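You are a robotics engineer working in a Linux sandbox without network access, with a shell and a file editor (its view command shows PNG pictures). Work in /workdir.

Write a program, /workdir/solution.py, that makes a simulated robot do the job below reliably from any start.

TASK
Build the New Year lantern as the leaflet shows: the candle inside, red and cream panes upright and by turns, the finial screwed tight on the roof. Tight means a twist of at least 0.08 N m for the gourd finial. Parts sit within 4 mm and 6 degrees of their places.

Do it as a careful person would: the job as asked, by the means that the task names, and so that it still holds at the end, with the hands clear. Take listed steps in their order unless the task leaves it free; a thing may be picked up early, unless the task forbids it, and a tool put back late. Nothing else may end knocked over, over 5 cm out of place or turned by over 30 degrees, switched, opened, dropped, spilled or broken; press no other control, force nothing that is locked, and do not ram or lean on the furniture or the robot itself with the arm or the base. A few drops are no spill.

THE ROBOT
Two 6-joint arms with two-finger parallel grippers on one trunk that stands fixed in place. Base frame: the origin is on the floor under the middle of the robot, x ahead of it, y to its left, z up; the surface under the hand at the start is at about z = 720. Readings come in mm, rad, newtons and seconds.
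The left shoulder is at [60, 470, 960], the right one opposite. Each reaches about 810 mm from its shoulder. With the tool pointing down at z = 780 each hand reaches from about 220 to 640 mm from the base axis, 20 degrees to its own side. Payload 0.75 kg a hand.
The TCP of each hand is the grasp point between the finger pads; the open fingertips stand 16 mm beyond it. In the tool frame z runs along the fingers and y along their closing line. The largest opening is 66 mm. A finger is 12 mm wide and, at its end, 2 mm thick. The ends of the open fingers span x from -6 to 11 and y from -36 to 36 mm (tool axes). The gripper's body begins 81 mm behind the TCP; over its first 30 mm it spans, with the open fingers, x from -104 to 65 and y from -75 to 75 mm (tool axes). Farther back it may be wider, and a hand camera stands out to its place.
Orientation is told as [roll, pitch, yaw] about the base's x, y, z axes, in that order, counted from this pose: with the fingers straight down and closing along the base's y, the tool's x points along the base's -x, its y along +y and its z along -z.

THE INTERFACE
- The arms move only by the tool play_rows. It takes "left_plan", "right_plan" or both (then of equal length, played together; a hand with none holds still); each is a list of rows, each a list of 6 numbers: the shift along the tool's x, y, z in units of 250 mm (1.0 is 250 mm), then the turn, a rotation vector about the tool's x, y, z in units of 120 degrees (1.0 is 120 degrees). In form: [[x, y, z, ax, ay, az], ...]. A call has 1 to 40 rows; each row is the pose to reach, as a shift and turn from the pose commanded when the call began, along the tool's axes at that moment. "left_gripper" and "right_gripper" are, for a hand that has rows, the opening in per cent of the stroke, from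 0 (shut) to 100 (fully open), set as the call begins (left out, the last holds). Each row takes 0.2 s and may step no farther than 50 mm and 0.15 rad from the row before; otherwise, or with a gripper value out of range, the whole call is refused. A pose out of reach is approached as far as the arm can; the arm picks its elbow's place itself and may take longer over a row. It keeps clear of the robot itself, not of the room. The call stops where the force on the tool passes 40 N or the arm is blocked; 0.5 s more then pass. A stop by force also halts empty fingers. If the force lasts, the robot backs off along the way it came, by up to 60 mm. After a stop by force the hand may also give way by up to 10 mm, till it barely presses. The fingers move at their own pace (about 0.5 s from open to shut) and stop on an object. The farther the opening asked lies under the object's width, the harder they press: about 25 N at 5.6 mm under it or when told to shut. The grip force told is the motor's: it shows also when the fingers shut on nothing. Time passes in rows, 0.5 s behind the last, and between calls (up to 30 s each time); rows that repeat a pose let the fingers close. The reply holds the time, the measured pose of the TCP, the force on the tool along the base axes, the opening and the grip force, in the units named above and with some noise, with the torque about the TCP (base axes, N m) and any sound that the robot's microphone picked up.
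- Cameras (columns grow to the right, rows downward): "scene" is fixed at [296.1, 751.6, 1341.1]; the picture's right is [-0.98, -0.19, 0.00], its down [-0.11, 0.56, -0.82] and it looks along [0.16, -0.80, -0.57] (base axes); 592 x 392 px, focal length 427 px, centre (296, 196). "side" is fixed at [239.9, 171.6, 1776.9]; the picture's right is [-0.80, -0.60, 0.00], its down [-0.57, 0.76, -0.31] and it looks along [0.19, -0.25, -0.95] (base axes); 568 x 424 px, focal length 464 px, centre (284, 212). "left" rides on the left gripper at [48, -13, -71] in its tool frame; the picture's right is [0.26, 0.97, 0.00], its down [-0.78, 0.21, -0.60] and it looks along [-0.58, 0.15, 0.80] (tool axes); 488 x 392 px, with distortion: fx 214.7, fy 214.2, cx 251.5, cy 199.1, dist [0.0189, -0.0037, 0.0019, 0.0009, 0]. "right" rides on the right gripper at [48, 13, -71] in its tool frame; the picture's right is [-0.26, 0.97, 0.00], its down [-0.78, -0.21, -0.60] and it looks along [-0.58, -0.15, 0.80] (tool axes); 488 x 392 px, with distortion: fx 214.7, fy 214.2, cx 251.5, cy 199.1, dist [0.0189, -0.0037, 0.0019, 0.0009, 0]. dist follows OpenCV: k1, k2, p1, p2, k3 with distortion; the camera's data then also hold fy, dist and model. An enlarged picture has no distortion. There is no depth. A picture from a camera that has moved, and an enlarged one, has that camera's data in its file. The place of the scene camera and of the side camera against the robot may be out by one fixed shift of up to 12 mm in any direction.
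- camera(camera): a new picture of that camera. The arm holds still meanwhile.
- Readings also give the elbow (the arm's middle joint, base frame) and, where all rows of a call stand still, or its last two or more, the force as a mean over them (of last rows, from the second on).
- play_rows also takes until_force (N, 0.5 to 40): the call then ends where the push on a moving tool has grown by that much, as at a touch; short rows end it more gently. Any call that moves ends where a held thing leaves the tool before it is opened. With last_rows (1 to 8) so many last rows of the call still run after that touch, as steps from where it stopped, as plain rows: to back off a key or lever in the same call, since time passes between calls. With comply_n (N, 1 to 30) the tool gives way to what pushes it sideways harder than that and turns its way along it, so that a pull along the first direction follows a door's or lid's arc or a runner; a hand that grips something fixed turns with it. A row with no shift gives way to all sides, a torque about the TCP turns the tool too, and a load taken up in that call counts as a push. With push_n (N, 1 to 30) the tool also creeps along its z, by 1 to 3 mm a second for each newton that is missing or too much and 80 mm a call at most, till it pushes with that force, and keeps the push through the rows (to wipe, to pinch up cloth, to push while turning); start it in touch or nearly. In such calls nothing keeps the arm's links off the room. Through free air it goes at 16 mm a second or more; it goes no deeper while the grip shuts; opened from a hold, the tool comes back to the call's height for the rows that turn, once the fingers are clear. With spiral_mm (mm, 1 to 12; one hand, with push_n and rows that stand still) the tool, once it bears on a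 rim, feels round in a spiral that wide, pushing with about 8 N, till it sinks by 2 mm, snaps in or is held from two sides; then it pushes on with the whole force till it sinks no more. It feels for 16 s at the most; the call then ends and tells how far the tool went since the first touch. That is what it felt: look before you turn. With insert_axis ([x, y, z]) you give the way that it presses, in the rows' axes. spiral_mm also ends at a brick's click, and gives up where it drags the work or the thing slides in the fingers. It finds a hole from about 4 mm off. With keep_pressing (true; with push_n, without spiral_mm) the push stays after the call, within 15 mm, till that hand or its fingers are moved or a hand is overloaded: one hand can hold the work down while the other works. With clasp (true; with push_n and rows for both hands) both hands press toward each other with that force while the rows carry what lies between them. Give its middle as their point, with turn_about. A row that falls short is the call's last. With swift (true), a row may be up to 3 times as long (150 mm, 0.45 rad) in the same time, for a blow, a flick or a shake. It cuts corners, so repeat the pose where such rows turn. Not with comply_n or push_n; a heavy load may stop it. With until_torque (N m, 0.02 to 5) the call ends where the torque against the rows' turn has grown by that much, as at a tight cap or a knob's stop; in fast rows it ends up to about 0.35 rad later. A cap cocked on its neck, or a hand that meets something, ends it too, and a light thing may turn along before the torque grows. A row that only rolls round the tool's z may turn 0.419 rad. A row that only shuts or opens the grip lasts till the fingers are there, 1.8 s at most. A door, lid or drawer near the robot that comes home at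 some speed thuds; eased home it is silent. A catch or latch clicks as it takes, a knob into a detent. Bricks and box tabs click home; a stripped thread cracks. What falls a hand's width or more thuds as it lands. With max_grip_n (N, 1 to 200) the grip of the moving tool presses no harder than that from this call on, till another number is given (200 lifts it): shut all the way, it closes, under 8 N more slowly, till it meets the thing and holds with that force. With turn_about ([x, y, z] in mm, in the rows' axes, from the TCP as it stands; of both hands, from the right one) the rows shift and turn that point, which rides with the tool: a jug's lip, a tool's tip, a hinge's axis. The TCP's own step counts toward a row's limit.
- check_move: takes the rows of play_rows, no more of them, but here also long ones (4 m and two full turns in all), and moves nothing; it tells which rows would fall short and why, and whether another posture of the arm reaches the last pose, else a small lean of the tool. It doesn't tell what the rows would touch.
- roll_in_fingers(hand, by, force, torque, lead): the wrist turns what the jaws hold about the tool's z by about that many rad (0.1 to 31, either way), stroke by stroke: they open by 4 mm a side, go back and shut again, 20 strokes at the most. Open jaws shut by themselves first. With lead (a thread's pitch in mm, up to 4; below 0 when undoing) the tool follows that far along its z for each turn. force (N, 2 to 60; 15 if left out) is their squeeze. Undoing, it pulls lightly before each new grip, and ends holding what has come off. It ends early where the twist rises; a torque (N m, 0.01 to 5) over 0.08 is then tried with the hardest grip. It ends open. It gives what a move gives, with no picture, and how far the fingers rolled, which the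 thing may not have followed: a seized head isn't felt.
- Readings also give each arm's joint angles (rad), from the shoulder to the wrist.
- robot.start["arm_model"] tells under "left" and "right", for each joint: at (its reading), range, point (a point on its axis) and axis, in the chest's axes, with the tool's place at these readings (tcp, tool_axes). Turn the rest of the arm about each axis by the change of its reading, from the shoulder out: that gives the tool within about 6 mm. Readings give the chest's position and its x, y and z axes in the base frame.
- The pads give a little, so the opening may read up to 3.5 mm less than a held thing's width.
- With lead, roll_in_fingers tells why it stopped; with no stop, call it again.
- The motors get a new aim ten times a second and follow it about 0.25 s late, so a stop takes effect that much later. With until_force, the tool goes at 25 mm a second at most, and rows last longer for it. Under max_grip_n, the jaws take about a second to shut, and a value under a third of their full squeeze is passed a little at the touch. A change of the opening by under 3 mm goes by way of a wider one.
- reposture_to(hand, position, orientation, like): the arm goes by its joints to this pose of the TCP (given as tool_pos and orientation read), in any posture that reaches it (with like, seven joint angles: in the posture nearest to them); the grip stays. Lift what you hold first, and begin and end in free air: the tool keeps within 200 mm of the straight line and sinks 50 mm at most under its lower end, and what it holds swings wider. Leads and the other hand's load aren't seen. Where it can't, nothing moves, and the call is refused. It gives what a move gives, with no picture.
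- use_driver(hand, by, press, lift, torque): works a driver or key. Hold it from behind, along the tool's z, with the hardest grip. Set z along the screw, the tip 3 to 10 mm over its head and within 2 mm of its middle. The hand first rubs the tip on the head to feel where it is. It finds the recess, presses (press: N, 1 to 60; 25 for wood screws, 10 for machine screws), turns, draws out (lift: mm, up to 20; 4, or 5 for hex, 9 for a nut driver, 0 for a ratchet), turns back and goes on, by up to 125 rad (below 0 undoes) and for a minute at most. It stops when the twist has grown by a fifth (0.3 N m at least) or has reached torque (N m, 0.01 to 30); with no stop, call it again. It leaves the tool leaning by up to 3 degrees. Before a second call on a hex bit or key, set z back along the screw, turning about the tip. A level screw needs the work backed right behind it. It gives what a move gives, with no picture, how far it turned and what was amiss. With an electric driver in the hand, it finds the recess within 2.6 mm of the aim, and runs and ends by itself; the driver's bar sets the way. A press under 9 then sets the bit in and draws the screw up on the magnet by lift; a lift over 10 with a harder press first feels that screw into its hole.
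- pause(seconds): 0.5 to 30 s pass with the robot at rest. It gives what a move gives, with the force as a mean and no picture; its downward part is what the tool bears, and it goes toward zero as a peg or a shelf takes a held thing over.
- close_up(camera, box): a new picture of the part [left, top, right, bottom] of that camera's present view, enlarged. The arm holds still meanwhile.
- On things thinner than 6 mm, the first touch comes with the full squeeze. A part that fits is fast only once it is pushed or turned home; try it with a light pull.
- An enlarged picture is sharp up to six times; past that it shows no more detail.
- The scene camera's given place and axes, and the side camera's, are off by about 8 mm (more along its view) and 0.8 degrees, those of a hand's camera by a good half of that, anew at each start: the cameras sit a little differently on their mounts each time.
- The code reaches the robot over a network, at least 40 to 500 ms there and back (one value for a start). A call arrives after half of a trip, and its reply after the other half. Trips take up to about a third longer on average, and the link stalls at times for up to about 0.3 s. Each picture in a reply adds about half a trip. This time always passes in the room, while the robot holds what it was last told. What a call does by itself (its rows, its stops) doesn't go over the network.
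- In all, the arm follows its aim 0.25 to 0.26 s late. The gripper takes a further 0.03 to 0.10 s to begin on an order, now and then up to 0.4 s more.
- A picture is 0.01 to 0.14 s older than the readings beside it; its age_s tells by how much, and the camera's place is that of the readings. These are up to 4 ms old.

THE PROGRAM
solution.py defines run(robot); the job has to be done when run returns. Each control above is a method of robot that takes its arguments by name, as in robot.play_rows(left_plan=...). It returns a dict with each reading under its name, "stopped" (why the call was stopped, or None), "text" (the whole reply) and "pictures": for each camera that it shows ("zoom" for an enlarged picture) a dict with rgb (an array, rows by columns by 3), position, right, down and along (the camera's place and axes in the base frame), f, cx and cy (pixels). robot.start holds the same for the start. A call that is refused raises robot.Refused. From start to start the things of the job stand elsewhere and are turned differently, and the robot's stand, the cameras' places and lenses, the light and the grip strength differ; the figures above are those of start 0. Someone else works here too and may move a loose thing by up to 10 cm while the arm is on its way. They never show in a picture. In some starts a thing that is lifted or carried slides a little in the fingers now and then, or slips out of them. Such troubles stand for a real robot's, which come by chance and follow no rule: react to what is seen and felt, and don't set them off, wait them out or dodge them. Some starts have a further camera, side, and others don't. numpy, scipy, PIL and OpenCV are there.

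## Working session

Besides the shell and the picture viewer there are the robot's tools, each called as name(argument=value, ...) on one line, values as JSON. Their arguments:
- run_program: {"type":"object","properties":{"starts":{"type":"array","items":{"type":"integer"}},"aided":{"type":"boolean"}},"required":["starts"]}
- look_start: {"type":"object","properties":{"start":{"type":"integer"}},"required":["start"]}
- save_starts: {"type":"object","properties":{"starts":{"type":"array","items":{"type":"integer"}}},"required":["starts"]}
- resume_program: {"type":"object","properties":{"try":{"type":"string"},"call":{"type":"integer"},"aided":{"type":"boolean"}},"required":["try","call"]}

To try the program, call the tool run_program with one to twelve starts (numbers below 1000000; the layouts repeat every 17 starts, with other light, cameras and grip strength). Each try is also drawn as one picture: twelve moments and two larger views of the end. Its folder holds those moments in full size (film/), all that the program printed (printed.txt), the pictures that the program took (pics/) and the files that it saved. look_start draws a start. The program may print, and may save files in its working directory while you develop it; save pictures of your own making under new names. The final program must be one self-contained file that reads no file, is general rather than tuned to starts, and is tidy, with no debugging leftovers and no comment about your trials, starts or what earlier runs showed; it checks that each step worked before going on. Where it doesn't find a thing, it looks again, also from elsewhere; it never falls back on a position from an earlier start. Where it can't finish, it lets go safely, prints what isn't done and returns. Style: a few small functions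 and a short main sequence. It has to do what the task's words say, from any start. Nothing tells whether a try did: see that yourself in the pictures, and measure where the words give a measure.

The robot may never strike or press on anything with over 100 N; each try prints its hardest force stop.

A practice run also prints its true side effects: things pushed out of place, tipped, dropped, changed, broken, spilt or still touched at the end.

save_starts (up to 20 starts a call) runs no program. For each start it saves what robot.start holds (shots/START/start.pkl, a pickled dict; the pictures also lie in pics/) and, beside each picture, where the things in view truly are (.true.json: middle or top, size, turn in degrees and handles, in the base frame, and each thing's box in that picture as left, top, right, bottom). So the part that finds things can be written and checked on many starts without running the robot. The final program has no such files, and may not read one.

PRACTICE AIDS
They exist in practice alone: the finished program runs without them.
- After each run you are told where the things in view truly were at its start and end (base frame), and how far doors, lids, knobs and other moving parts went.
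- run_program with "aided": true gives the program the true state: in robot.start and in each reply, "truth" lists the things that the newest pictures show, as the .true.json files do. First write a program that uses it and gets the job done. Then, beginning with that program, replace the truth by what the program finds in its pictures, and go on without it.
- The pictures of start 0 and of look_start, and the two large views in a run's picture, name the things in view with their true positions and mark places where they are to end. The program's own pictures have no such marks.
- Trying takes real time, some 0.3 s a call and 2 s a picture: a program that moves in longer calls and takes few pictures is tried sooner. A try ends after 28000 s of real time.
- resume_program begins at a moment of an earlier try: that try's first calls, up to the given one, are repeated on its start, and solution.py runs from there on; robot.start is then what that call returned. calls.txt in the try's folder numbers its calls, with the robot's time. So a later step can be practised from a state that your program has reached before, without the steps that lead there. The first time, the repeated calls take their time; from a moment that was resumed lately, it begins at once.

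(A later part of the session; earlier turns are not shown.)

run_program(starts=[7], aided=true)

```text
start 7: the program ran to its end; ended at 93 s after 87 calls; force stops 0; side effects: none; picture: runs/009_start7/film.png
truly, at the start (base frame, mm): lantern base middle [339.0, 9.0, 739.0], turned -38.0 degrees; lantern post middle [450.0, 415.0, 798.0], turned -90.0 degrees; lantern post middle [450.0, 375.0, 798.0], turned -90.0 degrees; lantern post middle [450.0, 335.0, 798.0], turned -90.0 degrees; lantern post middle [450.0, 295.0, 798.0], turned -90.0 degrees; lantern post middle [450.0, 255.0, 798.0], turned -90.0 degrees; lantern post middle [450.0, 215.0, 798.0], turned -90.0 degrees; lantern crown middle [664.0, 374.0, 741.0], turned 82.0 degrees; battery candle middle [520.0, 220.0, 761.0], turned -90.0 degrees; red lantern pane middle [442.0, -233.0, 787.0], turned -90.0 degrees; cream lantern pane middle [442.0, -397.0, 787.0], turned -90.0 degrees; red lantern pane middle [442.0, -315.0, 787.0], turned -90.0 degrees; cream lantern pane middle [495.0, -233.0, 787.0], turned -90.0 degrees; red lantern pane middle [495.0, -397.0, 787.0], turned -90.0 degrees; cream lantern pane middle [495.0, -315.0, 787.0], turned -90.0 degrees; lantern roof middle [638.0, -346.0, 765.0], turned 154.0 degrees
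truly, at the end (base frame, mm): lantern base middle [339.0, 9.0, 739.0], turned -38.0 degrees; lantern post middle [450.0, 415.0, 798.0], turned -90.0 degrees; lantern post middle [450.0, 375.0, 798.0], turned -90.0 degrees; lantern post middle [450.0, 335.0, 798.0], turned -90.0 degrees; lantern post middle [450.0, 295.0, 798.0], turned -90.0 degrees; lantern post middle [450.0, 255.0, 798.0], turned -90.0 degrees; lantern post middle [450.0, 215.0, 798.0], turned -90.0 degrees; lantern crown middle [664.0, 374.0, 741.0], turned 82.0 degrees; battery candle middle [520.0, 220.0, 761.0], turned -90.0 degrees; red lantern pane middle [442.0, -233.0, 787.0], turned -90.0 degrees; cream lantern pane middle [442.0, -397.0, 787.0], turned -90.0 degrees; red lantern pane middle [442.0, -315.0, 787.0], turned -90.0 degrees; cream lantern pane middle [495.0, -233.0, 787.0], turned -90.0 degrees; red lantern pane middle [495.0, -397.0, 787.0], turned -90.0 degrees; cream lantern pane middle [495.0, -315.0, 787.0], turned -90.0 degrees; lantern roof middle [638.0, -346.0, 765.0], turned 154.0 degrees
```

```bash
cd /workdir && cat runs/009_start7/out.txt | tr -s ' '
```

```text
zero 13.2 [ 0. -0.5 0.18 -0. 0.32 0. ] [0. 0. 0. 0. 0. 0.] [1.5, 0.3, -1.7]
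zero 14.2 [ 0. -0.5 0.18 -0. 0.32 0. ] [0. 0. 0. 0. 0. 0.] [2.5, 0.1, -1.1]
zero 15.1 [ 0. -0.5 0.18 -0. 0.32 0. ] [0. 0. 0. 0. 0. 0.] [2.4, 0.6, -2.2]
zero 16.1 [ 0. -0.7 0.01 -0. 0.69 0. ] [0. 0. 0. 0. 0. 0.] [2.0, 0.4, -1.7]
zero 17.0 [ 0. -0.7 0.01 -0. 0.69 0. ] [0. 0. 0. 0. 0. 0.] [2.8, -0.1, -2.1]
zero 18.0 [ 0. -1. 0.36 -0. 0.64 0. ] [0. 0. 0. 0. 0. 0.] [2.5, 0.1, -1.4]
zero 18.9 [ 0. -1.2 0.19 -0. 1.01 0. ] [0. 0. 0. 0. 0. 0.] [2.0, 0.6, -1.9]
zero 19.9 [ 0. -1.2 0.19 -0. 1.01 0. ] [0. 0. 0. 0. 0. 0.] [2.5, -0.5, -2.2]
roll .84 20.9 [ 0. -1.2 0.19 -0. 1.01 0. ] [0. 0. 0. 0. 0. 0.] [1.9, -0.6, -1.9]
roll .84 21.8 [ 0.34 -1. 0.36 -0. 0.64 0.35] [ 0. -2. 0. 0. 0. 0.] [2.2, 0.4, -1.8]
roll .84 22.8 [ 0.34 -1. 0.36 -0. 0.64 0.35] [ 0. -2. 0. 0. 0. 0.] [2.9, -0.6, -1.7]
roll .84 23.7 [ 0.34 -1. 0.36 -0. 0.64 0.35] [ 0. -2. 0. 0. 0. 0.] [-0.1, 0.8, -2.6]
roll .84 24.7 [ 0. -0.9 -0.16 -0. 1.05 0. ] [ 0. -2. 0. 0. 2. 0.] [-0.9, 0.1, -2.3]
roll .84 25.6 [ 0. -1.09 -0.33 -0. 1.42 0. ] [ 0. -2. 0. 0. 2. 0.] [3.2, -0.7, 0.1]
roll .84 26.6 [ 0. -1.4 0.02 -0. 1.37 0. ] [ 0. -2. 0. 0. 2. 0.] [3.6, -0.6, -1.3]
roll .84 27.5 [ 0.01 -1.51 0.55 -0.02 0.95 7.02] [ 0. -2. 0. 0. 2. 7.] [4.8, 0.0, -0.6]
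roll .84 28.5 [ 0.01 -1.51 0.55 -0.02 0.95 7.02] [ 0. -2. 0. 0. 0. 7.] [0.9, 0.0, -1.0]
roll .84 29.4 [ 0.01 -1.71 0.38 -0.02 1.31 7.02] [ 0. -2. 0. 0. 0. 7.] [0.8, 0.0, -0.3]
roll .84 30.4 [ 0.01 -1.41 0.03 -0.02 1.36 7.02] [ 0. -2. 0. 0. 0. 7.] [1.3, 0.9, -0.3]
roll .84 31.3 [ 0.01 -1.41 0.03 -0.02 1.36 7.02] [ 0. -2. 0. 0. 0. 7.] [1.1, 0.4, -0.8]
roll .84 32.3 [-0.33 -1.41 0.03 -0.02 1.36 6.68] [ 0. -2. 0. 0. 0. 7.] [0.8, 0.7, -0.2]
roll .84 33.2 [-0.33 -1.6 -0.14 -0.02 1.73 6.68] [ 0. -2. 0. 0. 0. 7.] [0.6, 0.2, -0.1]
roll .84 34.2 [-0.33 -1.6 -0.14 -0.02 1.73 6.68] [ 0. -2. 0. 0. 0. 7.] [1.1, 0.9, 0.4]
roll .84 35.1 [-0.33 -1.6 -0.14 -0.02 1.73 6.68] [ 0. -2. 0. 0. 0. 7.] [4.0, -0.4, -0.3]
roll .84 36.1 [-0.34 -0.8 -0.66 -0.02 2.44 11.68] [ 0. -2. 0. 0. 0. 12.] [3.6, 0.0, 0.1]
roll .84 37.0 [-0.34 -1.11 -0.31 -0.02 2.4 11.68] [ 0. -2. 0. 0. 0. 12.] [2.7, -0.7, 0.2]
roll .84 38.0 [-0.34 -1.11 -0.31 -0.02 2.4 11.68] [ 0. -2. 2. 0. 0. 12.] [0.7, 0.9, -0.8]
roll .84 39.0 [-0.33 -1.72 0.39 -0.03 1.3 13.7 ] [ 0. -2. 0. 0. 0. 12.] [1.0, 1.0, -0.6]
zero 39.9 [-0.33 -1.92 0.22 -0.04 1.67 13.7 ] [ 0. -2. 0. 0. 0. 12.] [0.6, -0.3, -0.1]
zero 40.9 [-0.67 -1.92 0.22 -0.03 1.67 13.35] [ 0. -4. 0. 0. 0. 12.] [1.3, 0.7, -0.7]
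zero 41.8 [-0.65 -2.83 1.28 -0.06 -0.48 13.38] [ 0. -4. 0. 0. 0. 12.] [0.6, 0.5, -0.6]
zero 42.8 [-0.65 -2.83 1.28 -0.06 -0.48 13.38] [-2. -4. 0. 0. 0. 12.] [0.5, 0.7, 0.4]
roll -.84 43.7 [-0.65 -3.02 1.11 -0.06 -0.11 13.38] [-2. -4. 0. 0. 0. 12.] [1.3, -0.8, -0.3]
roll -.84 44.7 [-0.65 -2.83 1.28 -0.06 -0.48 13.38] [-2. -4. 0. 0. 0. 12.] [3.9, 0.9, -0.9]
roll -.84 45.6 [-0.65 -3.02 1.11 -0.06 -0.11 13.38] [-2. -4. 2. 0. 0. 12.] [0.8, -0.1, -0.3]
roll -.84 46.6 [-0.65 -3.02 1.11 -0.06 -0.11 13.38] [-2. -4. 0. 0. 0. 12.] [-0.1, 0.5, -0.1]
roll -.84 47.5 [-1. -3.02 1.11 -0.06 -0.11 13.04] [-2. -4. 0. 0. 0. 12.] [-0.4, 0.6, 0.4]
roll -.84 48.5 [-1. -2.92 0.59 -0.06 0.3 13.04] [-2. -4. 0. 0. 0. 12.] [0.1, 1.1, -0.3]
roll -.84 49.4 [-1. -2.92 0.59 -0.06 0.3 13.04] [-2. -4. 0. 0. 0. 12.] [0.6, -0.6, -1.0]
roll -.84 50.4 [-1. -2.92 0.59 -0.06 0.3 13.04] [-2. -4. 0. 0. 0. 12.] [3.2, 0.3, -0.9]
roll -.84 51.3 [-1. -3.22 0.94 -0.06 0.26 13.04] [-2. -4. 0. 0. 0. 12.] [2.8, -0.6, -0.5]
roll -.84 52.3 [-1.02 -2.6 0.22 -0.02 1.37 6. ] [-2. -4. 2. 0. 0. 5.] [3.2, -0.5, 0.4]
roll -.84 53.2 [-1.02 -2.91 0.57 -0.02 1.33 3.99] [-2. -4. 2. 0. 0. 5.] [0.9, 0.6, 0.3]
roll -.84 54.2 [-1.02 -2.6 0.22 -0.02 1.37 3.99] [-2. -4. 2. 0. 0. 4.] [0.5, 0.3, -1.5]
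roll -.84 55.1 [-1.02 -2.6 0.22 -0.02 1.37 3.99] [-2. -4. 2. 0. 0. 4.] [1.2, 0.1, -0.1]
roll -.84 56.1 [-1.37 -2.6 0.22 -0.02 1.37 3.64] [-2. -4. 2. 0. 0. 4.] [3.2, 0.0, -1.2]
roll -.84 57.0 [-1.37 -2.91 0.57 -0.02 1.33 3.64] [-2. -4. 2. 0. 0. 4.] [3.6, 0.0, -1.0]
roll -.84 58.0 [-1.37 -3.01 1.09 -0.01 0.91 3.64] [-2. -4. 2. 0. 0. 4.] [4.1, -0.7, 0.3]
roll -.84 59.0 [-1.37 -3.01 1.09 -0.01 0.91 3.64] [-2. -4. 2. 0. 0. 4.] [0.5, -0.2, -0.2]
roll -.84 59.9 [-1.37 -3.21 0.92 -0.01 1.28 3.64] [-2. -4. 2. 0. 0. 4.] [0.5, 0.1, -0.8]
roll -.84 60.9 [-1.37 -2.91 0.57 -0.02 1.33 3.64] [-2. -4. 2. 0. 0. 4.] [0.8, 0.5, -0.5]
roll -.84 61.8 [-1.37 -2.91 0.57 -0.02 1.33 3.64] [-2. -4. 2. 0. -2. 4.] [4.6, 0.0, -0.2]
y .35 62.8 [-1.37 -3.21 0.92 -0.01 1.28 3.64] [-2. -5. 2. 0. -2. 4.] [3.1, 1.0, -0.9]
y .35 63.7 [-1.37 -3.32 1.44 -0.01 0.87 3.64] [-2. -5. 2. 0. -2. 4.] [3.3, -0.6, -0.6]
y .35 64.7 [-0.68 -3.32 1.44 -0.02 0.87 4.33] [-2. -5. 2. 0. -2. 4.] [3.0, -1.8, -0.7]
y .35 65.6 [-0.68 -3.52 1.27 -0.02 1.23 4.33] [ 0. -5. 2. 0. -2. 4.] [-0.8, -0.4, -0.9]
y .35 66.6 [ 0.71 -5.43 2.69 -0.03 -0.27 5.73] [ 2. -5. 2. 0. -2. 5.] [-2.8, -0.3, -0.6]
y .35 67.5 [ 1.4 -5.13 2.34 -0.04 -0.22 6.42] [ 2. -5. 2. 0. -2. 7.] [1.5, -0.4, -1.3]
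y .35 68.5 [ 1.75 -5.13 2.33 -0.04 -0.22 6.77] [ 2. -5. 2. 0. -2. 7.] [1.1, -0.7, -0.8]
y .35 69.4 [ 2.44 -5.12 2.33 -0.04 -0.22 7.46] [ 3. -5. 2. 0. -2. 7.] [2.1, 0.6, -0.3]
y .35 70.4 [ 2.44 -5.43 2.68 -0.04 -0.27 7.46] [ 3. -5. 2. 0. -2. 7.] [2.4, -1.1, -0.9]
y .35 71.3 [ 6.58 -4.5 1.61 -0.07 -0.14 11.62] [ 7. -5. 2. 0. -2. 12.] [-0.1, -0.2, -0.4]
y .35 72.3 [ 7.27 -4.69 1.44 -0.07 0.23 12.31] [ 7. -5. 2. 0. -2. 12.] [2.1, -1.6, -0.6]
y .35 73.2 [ 7.27 -4.69 1.44 -0.07 0.23 12.31] [ 7. -5. 2. 0. -2. 12.] [0.2, -0.2, -1.8]
y .35 74.2 [ 7.62 -4.99 1.79 -0.08 0.18 12.66] [ 7. -5. 2. 0. -2. 12.] [2.8, -0.9, -1.1]
y .35 75.2 [10.38 -4.67 1.41 -0.09 0.23 15.43] [10. -5. 2. 0. -2. 16.] [-0.1, -0.6, -1.1]
y .35 76.1 [10.72 -4.86 1.24 -0.09 0.59 15.77] [10. -5. 2. 0. -2. 16.] [0.0, -1.1, -1.0]
y .35 77.1 [10.72 -4.86 1.24 -0.09 0.59 15.77] [10. -5. 2. 0. -2. 16.] [-0.6, -0.4, -0.8]
zero 78.0 [11.06 -4.55 0.88 -0.1 0.64 16.12] [10. -5. 2. 0. -2. 16.] [0.4, -0.7, -0.8]
zero 79.0 [11.06 -4.75 0.71 -0.1 1. 16.12] [12. -5. 2. 0. -2. 16.] [-0.1, -0.5, -0.5]
zero 79.9 [11.06 -4.75 0.71 -0.1 1. 16.12] [12. -5. 2. 0. -2. 16.] [0.3, 0.0, -1.1]
zero 80.9 [11.41 -4.74 0.71 -0.1 1. 16.46] [12. -5. 2. 0. -2. 16.] [-0.5, -1.8, -0.6]
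roll 21 81.8 [11.81 -4.76 0.72 -0.2 0.97 32.92] [12. -5. 2. 0. -2. 33.] [3.5, 0.3, -0.1]
roll 21 82.8 [17.28 -5.27 1.31 -3.72 -0.02 21.31] [17. -5. 2. -4. 0. 23.] [-2.8, 0.3, -1.7]
roll 21 83.7 [18.03 -5.06 1.48 -2.65 -1.41 33.47] [17. -5. 2. -2. -2. 32.] [5.3, -0.3, 1.6]
roll 21 84.7 [17.29 -5.08 1.5 -0.18 -1.46 21.38] [17. -5. 2. 0. -2. 21.] [-1.2, 1.3, -1.3]
roll 21 85.7 [19.1 -5.69 1.41 -7.49 -0.55 44.19] [17. -5. 2. -5. -2. 40.] [-1.2, 0.0, -1.2]
roll 21 86.7 [17.28 -5.77 1.5 -2.53 -0.73 18.66] [16. -5. 2. -2. -2. 16.] [-1.5, 1.2, -1.0]
y 10 87.6 [44.86 -4.6 -0.25 -2.71 0.85 46.34] [44. -5. 2. -2. -2. 46.] [-2.8, -1.2, -1.7]
y 10 88.6 [18.98 -5.52 0.42 -0.14 0.07 17.06] [19. -5. 2. 0. 0. 19.] [-3.2, 0.7, -0.8]
y 10 89.5 [41.07 -4.94 -0.25 -0.3 1.11 41.23] [42. -5. 0. 0. 0. 44.] [-3.0, -0.3, -1.8]
y 10 90.5 [17.94 -4.73 -0.09 -0.15 -0.21 18.02] [17. -5. 0. 0. 0. 18.] [-2.6, 1.4, -0.9]
y 10 91.5 [42.76 -4.66 -1.37 -0.26 2.95 42.91] [42. -5. 0. 0. 0. 44.] [-2.4, -0.6, -1.1]
y 10 92.4 [18.27 -4.51 -1.14 -0.1 2.62 16.33] [19. -5. 0. 0. 0. 18.] [-1.8, 0.4, -1.0]
```

```bash
cd /workdir; ls; wc -l src/*.py dev/*.py
```

```text
dev
pics
runs
shots
solution.py
src
start0
tmp
  186 src/a_geometry.py
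  101 src/b_parts.py
  123 src/c_vision.py
   81 src/d_world.py
  188 src/e_arm.py
    4 dev/build.py
   29 dev/bundle.py
   40 dev/core.py
   72 dev/lib0.py
   14 dev/parts.py
   51 dev/pm.py
   11 dev/sheet.py
  165 dev/vis.py
   32 dev/x_motion.py
   18 dev/x_rows.py
 1115 total
```

```bash
cd /workdir; cat src/a_geometry.py src/b_parts.py
```

```text
"""Builds the New Year lantern: candle, posts, red panes, cream panes, crown, roof, finial.

Every part has a wire model that is fitted to enlarged pictures. One Kalman filter holds the
places of the parts together with the errors of the arms and cameras, so each picture both
finds a part and calibrates the hand that looks at it. Lengths are in mm, angles in rad.
"""
from functools import cached_property, lru_cache

import cv2
import numpy as np
from scipy.spatial import ConvexHull
from scipy.spatial.transform import Rotation

TABLE = 720.0
DEG = np.pi / 180
SIXTH = np.pi / 3
X, Y, Z = np.eye(3)


class Trouble(Exception):
    """A step did not work."""


# ---------------------------------------------------------------- poses

def spin(vector):
    return cv2.Rodrigues(np.asarray(vector, float))[0]


def rotvec(R):
    return Rotation.from_matrix(R).as_rotvec()


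def pose(place=(0, 0, 0), R=np.eye(3)):
    T = np.eye(4)
    T[:3, :3], T[:3, 3] = R, place
    return T


def turned(angle, axis=Z):
    return pose(R=spin(angle * axis))


def inv(T):
    return pose(-T[:3, :3].T @ T[:3, 3], T[:3, :3].T)


def apply(T, points):
    return np.asarray(points, float) @ T[:3, :3].T + T[:3, 3]


def nudge(step):
    return pose(step[:3], spin(step[3:]))


def between(A, B):
    """The shift and turn that lead from pose A to pose B, in A's axes."""
    D = inv(A) @ B
    return np.r_[D[:3, 3], rotvec(D[:3, :3])]


def adjoint(T):
    R = T[:3, :3]
    return np.block([[R, np.cross(T[:3, 3], R.T).T], [np.zeros((3, 3)), R]])


def raised(T, height):
    return pose(height * Z) @ T


def unit(v):
    return v / (np.linalg.norm(v, axis=-1, keepdims=True) + 1e-12)


def length(v):
    return float(np.linalg.norm(v))


def heading(v):
    return float(np.arctan2(v[1], v[0]))


def wrap(angle, period=2 * np.pi):
    return (angle + period / 2) % period - period / 2


def lean(T):
    return float(np.arccos(np.clip(T[2, 2], -1, 1)))


# ---------------------------------------------------------------- wire models

def circle(radius, z, n=32, at=(0, 0)):
    a = np.arange(n) * 2 * np.pi / n
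    radius *= 1 + 0.65 * (1 - np.cos(np.pi / n)) * (n > 6)
    return np.c_[at[0] + radius * np.cos(a), at[1] + radius * np.sin(a), np.full(n, float(z))]


def lathe(profile, n=32, at=(0, 0)):
    return np.vstack([circle(r, z, n, at) for r, z in profile])


def block(xs, ys, zs):
    return np.array([[x, y, z] for x in xs for y in ys for z in zs], float)


class Shape:
    """Convex solids, which hide what lies behind them, and sample points on their edges.

    A row holds a point, its edge's direction, the normals of the two faces that meet there,
    whether it shows as a crease, the sign of the step in brightness across it, and a weight.
    """

    def __init__(self, step=2.5):
        self.step, self.solids, self.wires, self.rows = step, [], [], np.zeros((0, 15))

    def line(self, a, b, n1, n2, crease=True, sign=0, weight=1.0):
        a, b = np.asarray(a, float), np.asarray(b, float)
        n = max(1, round(length(b - a) / self.step))
        rest = np.r_[unit(b - a), n1, n2, crease, sign, weight * length(b - a) / n / self.step]
        points = a + (np.arange(n)[:, None] + 0.5) / n * (b - a)
        self.rows = np.vstack([self.rows, np.c_[points, np.tile(rest, (n, 1))]])

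    def solid(self, points, keep=lambda a, b: True, **style):
        hull = ConvexHull(points)
        middle = points.mean(0)
        radius = np.linalg.norm(points - middle, axis=1).max()
        self.solids.append((np.unique(hull.equations.round(5), axis=0), middle, radius))
        for i, (corners, neighbours) in enumerate(zip(hull.simplices, hull.neighbors)):
            for k, j in enumerate(neighbours):
                n1, n2 = hull.equations[i, :3], hull.equations[j, :3]
                a, b = points[np.delete(corners, k)]
                if j > i and n1 @ n2 < 0.9999:
                    self.wires.append(np.linspace(a, b, 2 + int(length(b - a) / 6)))
                    if keep and keep(a, b):
                        self.line(a, b, n1, n2, n1 @ n2 < 0.8, **style)

    def mark(self, points, normal=Z, **style):
        """A closed line drawn on a face, anticlockwise; sign 1 is brighter within."""
        for a, b in zip(points, np.roll(points, -1, 0)):
            self.line(a, b, normal, normal, **style)

    @cached_property
    def cloud(self):
        """Points some 6 mm apart on all edges."""
        points = np.vstack(self.wires)
        return points[np.unique(np.round(points / 6), axis=0, return_index=True)[1]]

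    @cached_property
    def ball(self):
        middle = (self.cloud.min(0) + self.cloud.max(0)) / 2
        return middle, np.linalg.norm(self.cloud - middle, axis=1).max() + 4

    def hides(self, points, eye, grow=0.0):
        hidden, rays = np.zeros(len(points), bool), eye - points
        ways = unit(rays)

        def passing(middle, radius):
            arm = middle - points
            return (arm * arm).sum(1) - (arm * ways).sum(1) ** 2 < (radius + 2 * grow + 1) ** 2

        for planes, middle, radius in self.solids if passing(*self.ball).any() else ():
            near = np.flatnonzero(passing(middle, radius) & ~hidden)
            rate = rays[near] @ planes[:, :3].T + 1e-12
            t = -(points[near] @ planes[:, :3].T + planes[:, 3] - grow) / rate
            enter, leave = np.where(rate < 0, t, 0).max(1), np.where(rate >= 0, t, 1).min(1)
            hidden[near] = np.maximum(enter, 0) < np.minimum(leave, 1)
        return hidden

    def gap(self, other, T, far=40.0):
        """About how far the other shape, at pose T in this one's axes, keeps from it; far at most."""
        gap = far
        if length(apply(T, other.ball[0]) - self.ball[0]) < self.ball[1] + other.ball[1] + far:
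            for shape, points in (self, apply(T, other.cloud)), (other, apply(inv(T), self.cloud)):
                for planes, middle, radius in shape.solids:
                    near = points[((points - middle) ** 2).sum(1) < (radius + far) ** 2]
                    gap = (near @ planes[:, :3].T + planes[:, 3]).max(1).min(initial=gap)
        return gap


def above(z):
    return lambda a, b: max(a[2], b[2]) > z


def upright(a, b):
    return abs(a[2] - b[2]) > 0.01


# ---------------------------------------------------------------- the parts and the gripper

SOCKET = 70.0          # from the lantern's axis to a post
SLOT = 60.62           # from the lantern's axis to a pane
PAD = np.array([3.0, 0, 10])   # the middle of the finger pads in the tool's axes


def base_shape():
    s = Shape()
    s.solid(lathe([(86, 13.6), (86, 19.4)], 6))
    for k in range(6):
        corner, side = turned(k * SIXTH), turned((k + 0.5) * SIXTH)
        s.solid(apply(corner, lathe([(8.34, 19.4), (8.34, 38)], 24, (SOCKET, 0))), above(20))
        s.mark(apply(corner, circle(4.11, 38, 16, (SOCKET, 0))), sign=-1, weight=2)
        for wall in (SLOT - 6.89, SLOT + 3.89):
            s.solid(apply(side, block([wall, wall + 3], [-25.1, 25.1], [19.4, 34.44])),
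                    lambda a, b: min(a[2], b[2]) > 20, weight=0.5)
    s.mark(circle(23.22, 26.8), sign=1)
    s.mark(circle(19.75, 26.8), sign=-1)
    return s


def candle_shape():
    s = Shape(2)
    s.solid(lathe([(19, 0), (19, 52.5)]))
    s.solid(lathe([(1.8, 52.5), (4.65, 59.2), (0.6, 73)], 12), upright, weight=2)
    return s


def post_shape():
    s = Shape(2)
    for end in pose(), pose((0, 0, 144), spin(np.pi * X)):
        for profile in [(1.9, 0), (3.76, 4.5), (3.76, 17)], [(6.2, 17), (6.2, 25), (5, 27)]:
            level = apply(end, profile[0][1] * Z)[2]
            s.solid(apply(end, lathe(profile, 16)), lambda a, b: upright(a, b) or abs(a[2] - level) < 0.01)
        s.solid(apply(end, lathe([(5, 27), (6.14, 30), (5.42, 33)], 16)), upright)
    s.solid(lathe([(5.42, 33), (5.42, 111)], 16), upright, weight=0.6)
    return s


def pane_shape():
    s = Shape()
    s.solid(block([-2.5, 2.5], [-24.85, 24.85], [0, 124]))
    for face in turned(0), turned(np.pi):
        s.mark(apply(face, [[2.5, -21.6, 15], [2.5, 21.6, 15], [2.5, 21.6, 120], [2.5, -21.6, 120]]), face[:3, 0], sign=1)
    return s


def crown_shape():
    s = Shape()
    for k in range(6):
        corner, side = turned(k * SIXTH), turned((k + 0.5) * SIXTH)
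        s.solid(apply(corner, lathe([(9.2, 0), (9.2, 18)], 24, (SOCKET, 0))))
        s.mark(apply(corner, circle(5, 18, 16, (SOCKET, 0))), sign=-1, weight=2)
        tab = np.vstack([block([78], [-2.7, 2.7], [3, 12.4]), block([92.2], [-2.7, 2.7], [7.3, 16.7])])
        s.solid(apply(corner, tab), weight=0.4)
        s.solid(apply(side, block([SLOT - 5.9, SLOT + 5.9], [-29, 29], [1.3, 17.8])), lambda a, b: length(a - b) > 20)
    return s


def roof_shape():
    s = Shape()
    tiers = [(88, 13), (57.5, 22.8), (34.7, 35.1), (14, 54.8)]
    s.solid(lathe([(60, 0), (60, 13)], 6), None)
    s.mark(circle(*tiers[0], 6))
    for low, high in zip(tiers, tiers[1:]):
        s.solid(lathe([low, high], 6), None)
        for k in range(6):
            for way in -1, 1:
                rib = apply(turned(k * SIXTH), [[r, 0.77 * way, z + 1] for r, z in (low, high)])
                s.line(*rib[::way], Z, Z, sign=1, weight=0.5)
    s.solid(lathe([(11.7, 54.8), (11.7, 68.6)], 24), above(56), weight=2)
    s.solid(lathe([(3, 68.6), (3, 80), (2, 81)], 12), above(70), weight=2)
    return s


def finial_shape():
    s = Shape(1.5)
    s.solid(lathe([(12.3, 0), (12.3, 17.7), (6.3, 24.7)], 24))
    s.solid(lathe([(6.3, 24.7), (8.1, 31.5), (1.5, 37.5)], 16), upright)
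    return s


@lru_cache(None)
def gripper_shape(opening, camera_side=0):
    """The hand in the tool's axes; with a camera_side (1 or -1), the camera's case too."""
    s = Shape(2)
    for way in -1, 1:
        def finger(points):
            return (points + [0, opening / 2, 0]) * [1, way, 1]
        wedge = np.vstack([block([-1.8, 8.2], [-0.1, 1.55], [15.45]), block([-22.2, 18.6], [5.75, 27], [-39.4])])
        s.solid(finger(wedge), above(0), sign=-1)
        knuckle = [block([-22, 22], [6, 28], [-39.4]), block([-27, 33], [7, 30], [-47, -66]), block([-24, 24], [9, 40], [-95])]
        s.solid(finger(np.vstack(knuckle)), None)
    s.solid(np.vstack([block([-26, 22], [-75, 75], [-81, -105]), block([-35, 30], [-25, 25], [-81, -215])]), None)
    s.solid(block([-104, -35], [-23, 23], [-88, -132]), None)
    if camera_side:
        s.solid(block([30, 65], [2 * camera_side, 26 * camera_side], [-68, -94]), None)
    return s
```

```bash
cd /workdir; cat src/c_vision.py src/d_world.py
```

```text
# ---------------------------------------------------------------- fitting models to pictures

class View:
    """An undistorted picture with the pose that its camera reports."""

    def __init__(self, picture, camera):
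        self.camera, self.f = camera, picture['f']
        self.centre = np.array([picture['cx'], picture['cy']]) - 0.5
        axes = np.c_[picture['right'], picture['down'], picture['along']]
        self.told = pose(picture['position'], Rotation.from_matrix(axes).as_matrix())
        self.image = cv2.GaussianBlur(picture['rgb'].astype(np.float32), (0, 0), 0.8)
        self.size = np.array(self.image.shape[1::-1])
        self.maps = {}

    def pixel(self, points):
        return self.centre + self.f * points[..., :2] / np.maximum(points[..., 2:], 1)

    def shows(self, points, margin=3):
        uv = self.pixel(points)
        return (points[..., 2] > 15) & (uv > margin).all(-1) & (uv < self.size - 1 - margin).all(-1)

    def sample(self, uv):
        uv = uv.astype(np.float32)
        return cv2.remap(self.image, uv[..., 0], uv[..., 1], cv2.INTER_LINEAR, borderMode=cv2.BORDER_REPLICATE)

    def edge_maps(self, cell):
        """How clearly an edge faces each of 16 ways (and of 8, sign aside), at 1/cell size."""
        if cell not in self.maps:
            small = np.log(cv2.resize(self.image, None, fx=1 / cell, fy=1 / cell, interpolation=cv2.INTER_AREA) + 14)
            gx, gy = cv2.Sobel(small, -1, 1, 0) / 8, cv2.Sobel(small, -1, 0, 1) / 8
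            total, maps = (gx * gx + gy * gy).mean(2) + 0.03 ** 2, []
            for a in np.arange(16) * np.pi / 8:
                g = gx * np.float32(np.cos(a)) + gy * np.float32(np.sin(a))
                maps.append(cv2.GaussianBlur(((g * g).mean(2) / total) ** 2 * (g.mean(2) > 0), (0, 0), 0.8))
            maps = np.array(maps)
            self.maps[cell] = np.concatenate([maps, maps[:8] + maps[8:]])
        return self.maps[cell]


class Outline:
    """The edge points of a shape that a view shows, with the shape at pose T in the camera's axes."""

    def __init__(self, view, shape, T, blockers=(), every=1):
        rows, eye = shape.rows[::every], inv(T)[:3, 3]
        sight = unit(eye - rows[:, :3])
        f1, f2 = (sight * rows[:, 6:9]).sum(1), (sight * rows[:, 9:12]).sum(1)
        rim = f1 * f2 < 0
        ok = (rim | (rows[:, 12] > 0) & (np.minimum(f1, f2) > 0.05)) & view.shows(apply(T, rows[:, :3]))
        ok[ok] = ~shape.hides(rows[ok, :3], eye, -0.2)
        for other, T_other, grow in blockers:
            ok[ok] = ~other.hides(apply(inv(T_other) @ T, rows[ok, :3]), inv(T_other)[:3, 3], grow)
        rows, rim = rows[ok], rim[ok]
        self.local, self.points = rows[:, :3], apply(T, rows[:, :3])
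        self.uv = view.pixel(self.points)
        along = view.pixel(self.points + 0.1 * rows[:, 3:6] @ T[:3, :3].T) - self.uv
        outward = view.pixel(self.points + 0.05 * (rows[:, 6:9] + rows[:, 9:12]) @ T[:3, :3].T) - self.uv
        self.normal = unit(np.c_[along[:, 1], -along[:, 0]])
        self.normal[rim & ((outward * self.normal).sum(1) > 0)] *= -1
        self.sign = rows[:, 13] * (rim | (rows[:, 6:9] == rows[:, 9:12]).all(1))
        self.weight = rows[:, 14] * np.linalg.norm(along, axis=1) * self.points[:, 2] / (0.1 * view.f)
        self.amount = float(self.weight.sum() * shape.step * every)


def edges_near(view, line, reach):
    """For each outline point, the offsets of the picture's edges along its normal, and their clearness."""
    steps = np.arange(-reach - 2, reach + 2.01, 0.5)
    across = line.uv[:, None] + steps[None, :, None] * line.normal[:, None]
    tangent = line.normal[:, None, ::-1] * [-1, 1]
    colour = sum(view.sample(across + k * tangent) for k in (-1.2, 0, 1.2)) / 3
    slope = (colour[:, 4:] - colour[:, :-4]) / 2
    contrast = (slope / ((colour[:, 4:] + colour[:, :-4]) / 2 + 14))[:, 1:-1]
    size = np.sqrt((slope * slope).mean(2))
    a, b, c = size[:, :-2], size[:, 1:-1], size[:, 2:]
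    peak = (b > a) & (b >= c)
    energy = (contrast * contrast).mean(2) * np.where(line.sign[:, None] * contrast.mean(2) < 0, 0.02, 1)
    clear = peak * energy / (energy + 0.035 ** 2) * np.sqrt(b / (size.max(1, keepdims=True) + 1e-6))
    return steps[3:-3] + 0.25 * (a - c) / np.where(peak, a - 2 * b + c, -1), clear


def fit(view, shape, T, prior, spread, blockers=(), reaches=(8, 5, 3, 2, 2)):
    """Draws the outline onto the picture's edges, from pose T, held to prior by the covariance spread.

    Gives the pose, the share of the outline that lies on edges, and the information gained.
    """
    hold = np.linalg.inv(spread)
    for reach in reaches:
        line = Outline(view, shape, T, blockers)
        if line.amount < 20:
            return T, 0.0, np.zeros((6, 6))
        offset, clear = edges_near(view, line, reach)
        pull = np.c_[line.normal * view.f, -(line.normal * (line.uv - view.centre)).sum(1)]
        pull = pull / line.points[:, 2:] @ T[:3, :3]
        J = np.c_[pull, np.cross(line.local, pull)]
        gone, step = between(prior, T), np.zeros(6)
        for width in reach * np.array([0.7, 0.5, 0.4, 0.33, 0.33]):
            vote = clear * np.exp(-0.5 * ((offset - (J @ step)[:, None]) / width) ** 2)
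            total = vote.sum(1)
            trust = line.weight * total / (total + 0.15) / (2 + 2 * width ** 2)
            info = (J.T * trust) @ J
            step = np.linalg.solve(info + hold, (J.T * trust) @ ((vote * offset).sum(1) / (total + 1e-9)) - hold @ gone)
        T = T @ nudge(step)
    hit = (clear * np.exp(-0.5 * ((offset - (J @ step)[:, None]) / 1.2) ** 2)).max(1)
    return T, float(hit @ line.weight / line.weight.sum()), info


def slide(view, shape, T, span, blockers=(), cell=2, every=1):
    """Slides the outline up to span pixels over the picture; gives the best pose and its score."""
    line = Outline(view, shape, T, blockers, every)
    if line.amount < 20:
        return T, 0.0
    k, maps = int(span / cell) + 1, view.edge_maps(cell)
    way = np.round(np.arctan2(line.normal[:, 1], line.normal[:, 0]) * 8 / np.pi).astype(int)
    way = np.where(line.sign == 0, 16 + way % 8, (way + 8 * (line.sign < 0)) % 16)
    score = np.zeros((2 * k + 1, 2 * k + 1), np.float32)
    for (i, j), w, weight in zip(np.round((line.uv + 0.5) / cell - 0.5).astype(int) - k, way, line.weight):
        part = maps[w, max(j, 0):j + 2 * k + 1, max(i, 0):i + 2 * k + 1]
        score[max(-j, 0):max(-j, 0) + part.shape[0], max(-i, 0):max(-i, 0) + part.shape[1]] += np.float32(weight) * part
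    j, i = np.unravel_index(score.argmax(), score.shape)
    middle = np.average(line.points, 0, line.weight)
    moved = middle + np.r_[i - k, j - k, 0] * cell * middle[2] / view.f
    return pose(R=spin(np.cross(unit(middle), unit(moved)))) @ T, float(score.max() / line.weight.sum())


# ---------------------------------------------------------------- what is known, and how well

def doubt(shift, turn):
    """Standard deviations of a pose, from mm and degrees (one number or three of each)."""
    return np.r_[np.ones(3) * shift, np.ones(3) * turn * DEG]


class Filter:
    """A Kalman filter over the small errors of all frames."""
    SIZE = 228

    def __init__(self):
        self.P, self.frames, self.used = np.zeros((self.SIZE, self.SIZE)), [], 0

    def enrol(self, frame, size):
        self.frames.append(frame)
        self.used += size
        return slice(self.used - size, self.used)

    def relate(self, a, b):
        """Frame b's pose in a's axes, how it depends on the errors, and its covariance."""
        (Ta, Ja), (Tb, Jb) = a.locate(), b.locate()
        T = inv(Ta) @ Tb
        J = Jb - adjoint(inv(T)) @ Ja
        return T, J, J @ self.P @ J.T

    def correct(self, a, b, found, info, noise):
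        """Takes in that b was fitted at this pose in a's axes."""
        T, J, spread = self.relate(a, b)
        spread, gain = spread + noise, self.P @ J.T
        miss = between(T, found)
        self.absorb(gain @ np.linalg.solve(spread, miss))
        rest = between(self.relate(a, b)[0], found) - noise @ np.linalg.solve(spread, miss)
        self.absorb(gain @ np.linalg.solve(spread, rest))
        self.P -= gain @ np.linalg.solve(np.eye(6) + info @ spread, info) @ gain.T
        self.P = (self.P + self.P.T) / 2

    def absorb(self, step):
        for frame in self.frames:
            frame.absorb(step[frame.slot])


class Frame:
    """A pose T in the axes of a parent frame (of the robot's base, if it has none)."""

    def __init__(self, known, parent, T, sigmas):
        self.known, self.slot = known, known.enrol(self, 6)
        self.put(parent, T, sigmas)

    def put(self, parent, T, sigmas, pivot=None):
        """Forgets all about the frame and sets it anew."""
        self.parent, self.T = parent, T
        self.known.P[self.slot] = self.known.P[:, self.slot] = 0
        self.blur(sigmas, pivot)

    def blur(self, sigmas, pivot=None):
        """Adds doubt, about the frame itself or a pivot given in the parent's axes."""
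        A = adjoint(inv(self.T) @ (self.T if pivot is None else pivot)) * sigmas
        self.known.P[self.slot, self.slot] += A @ A.T

    def hang(self, parent):
        """Changes the parent and keeps what is known."""
        self.T, J, _ = self.known.relate(parent, self)
        self.parent, P = parent, self.known.P
        P[self.slot] = J @ P
        P[:, self.slot] = P @ J.T

    def absorb(self, step):
        self.T = self.T @ nudge(step)

    def locate(self):
        T, J = self.parent.locate() if self.parent else (pose(), np.zeros((6, Filter.SIZE)))
        J = adjoint(inv(self.T)) @ J
        J[:, self.slot] += np.eye(6)
        return T @ self.T, J

    @property
    def pose(self):
        return self.parent.pose @ self.T if self.parent else self.T
```

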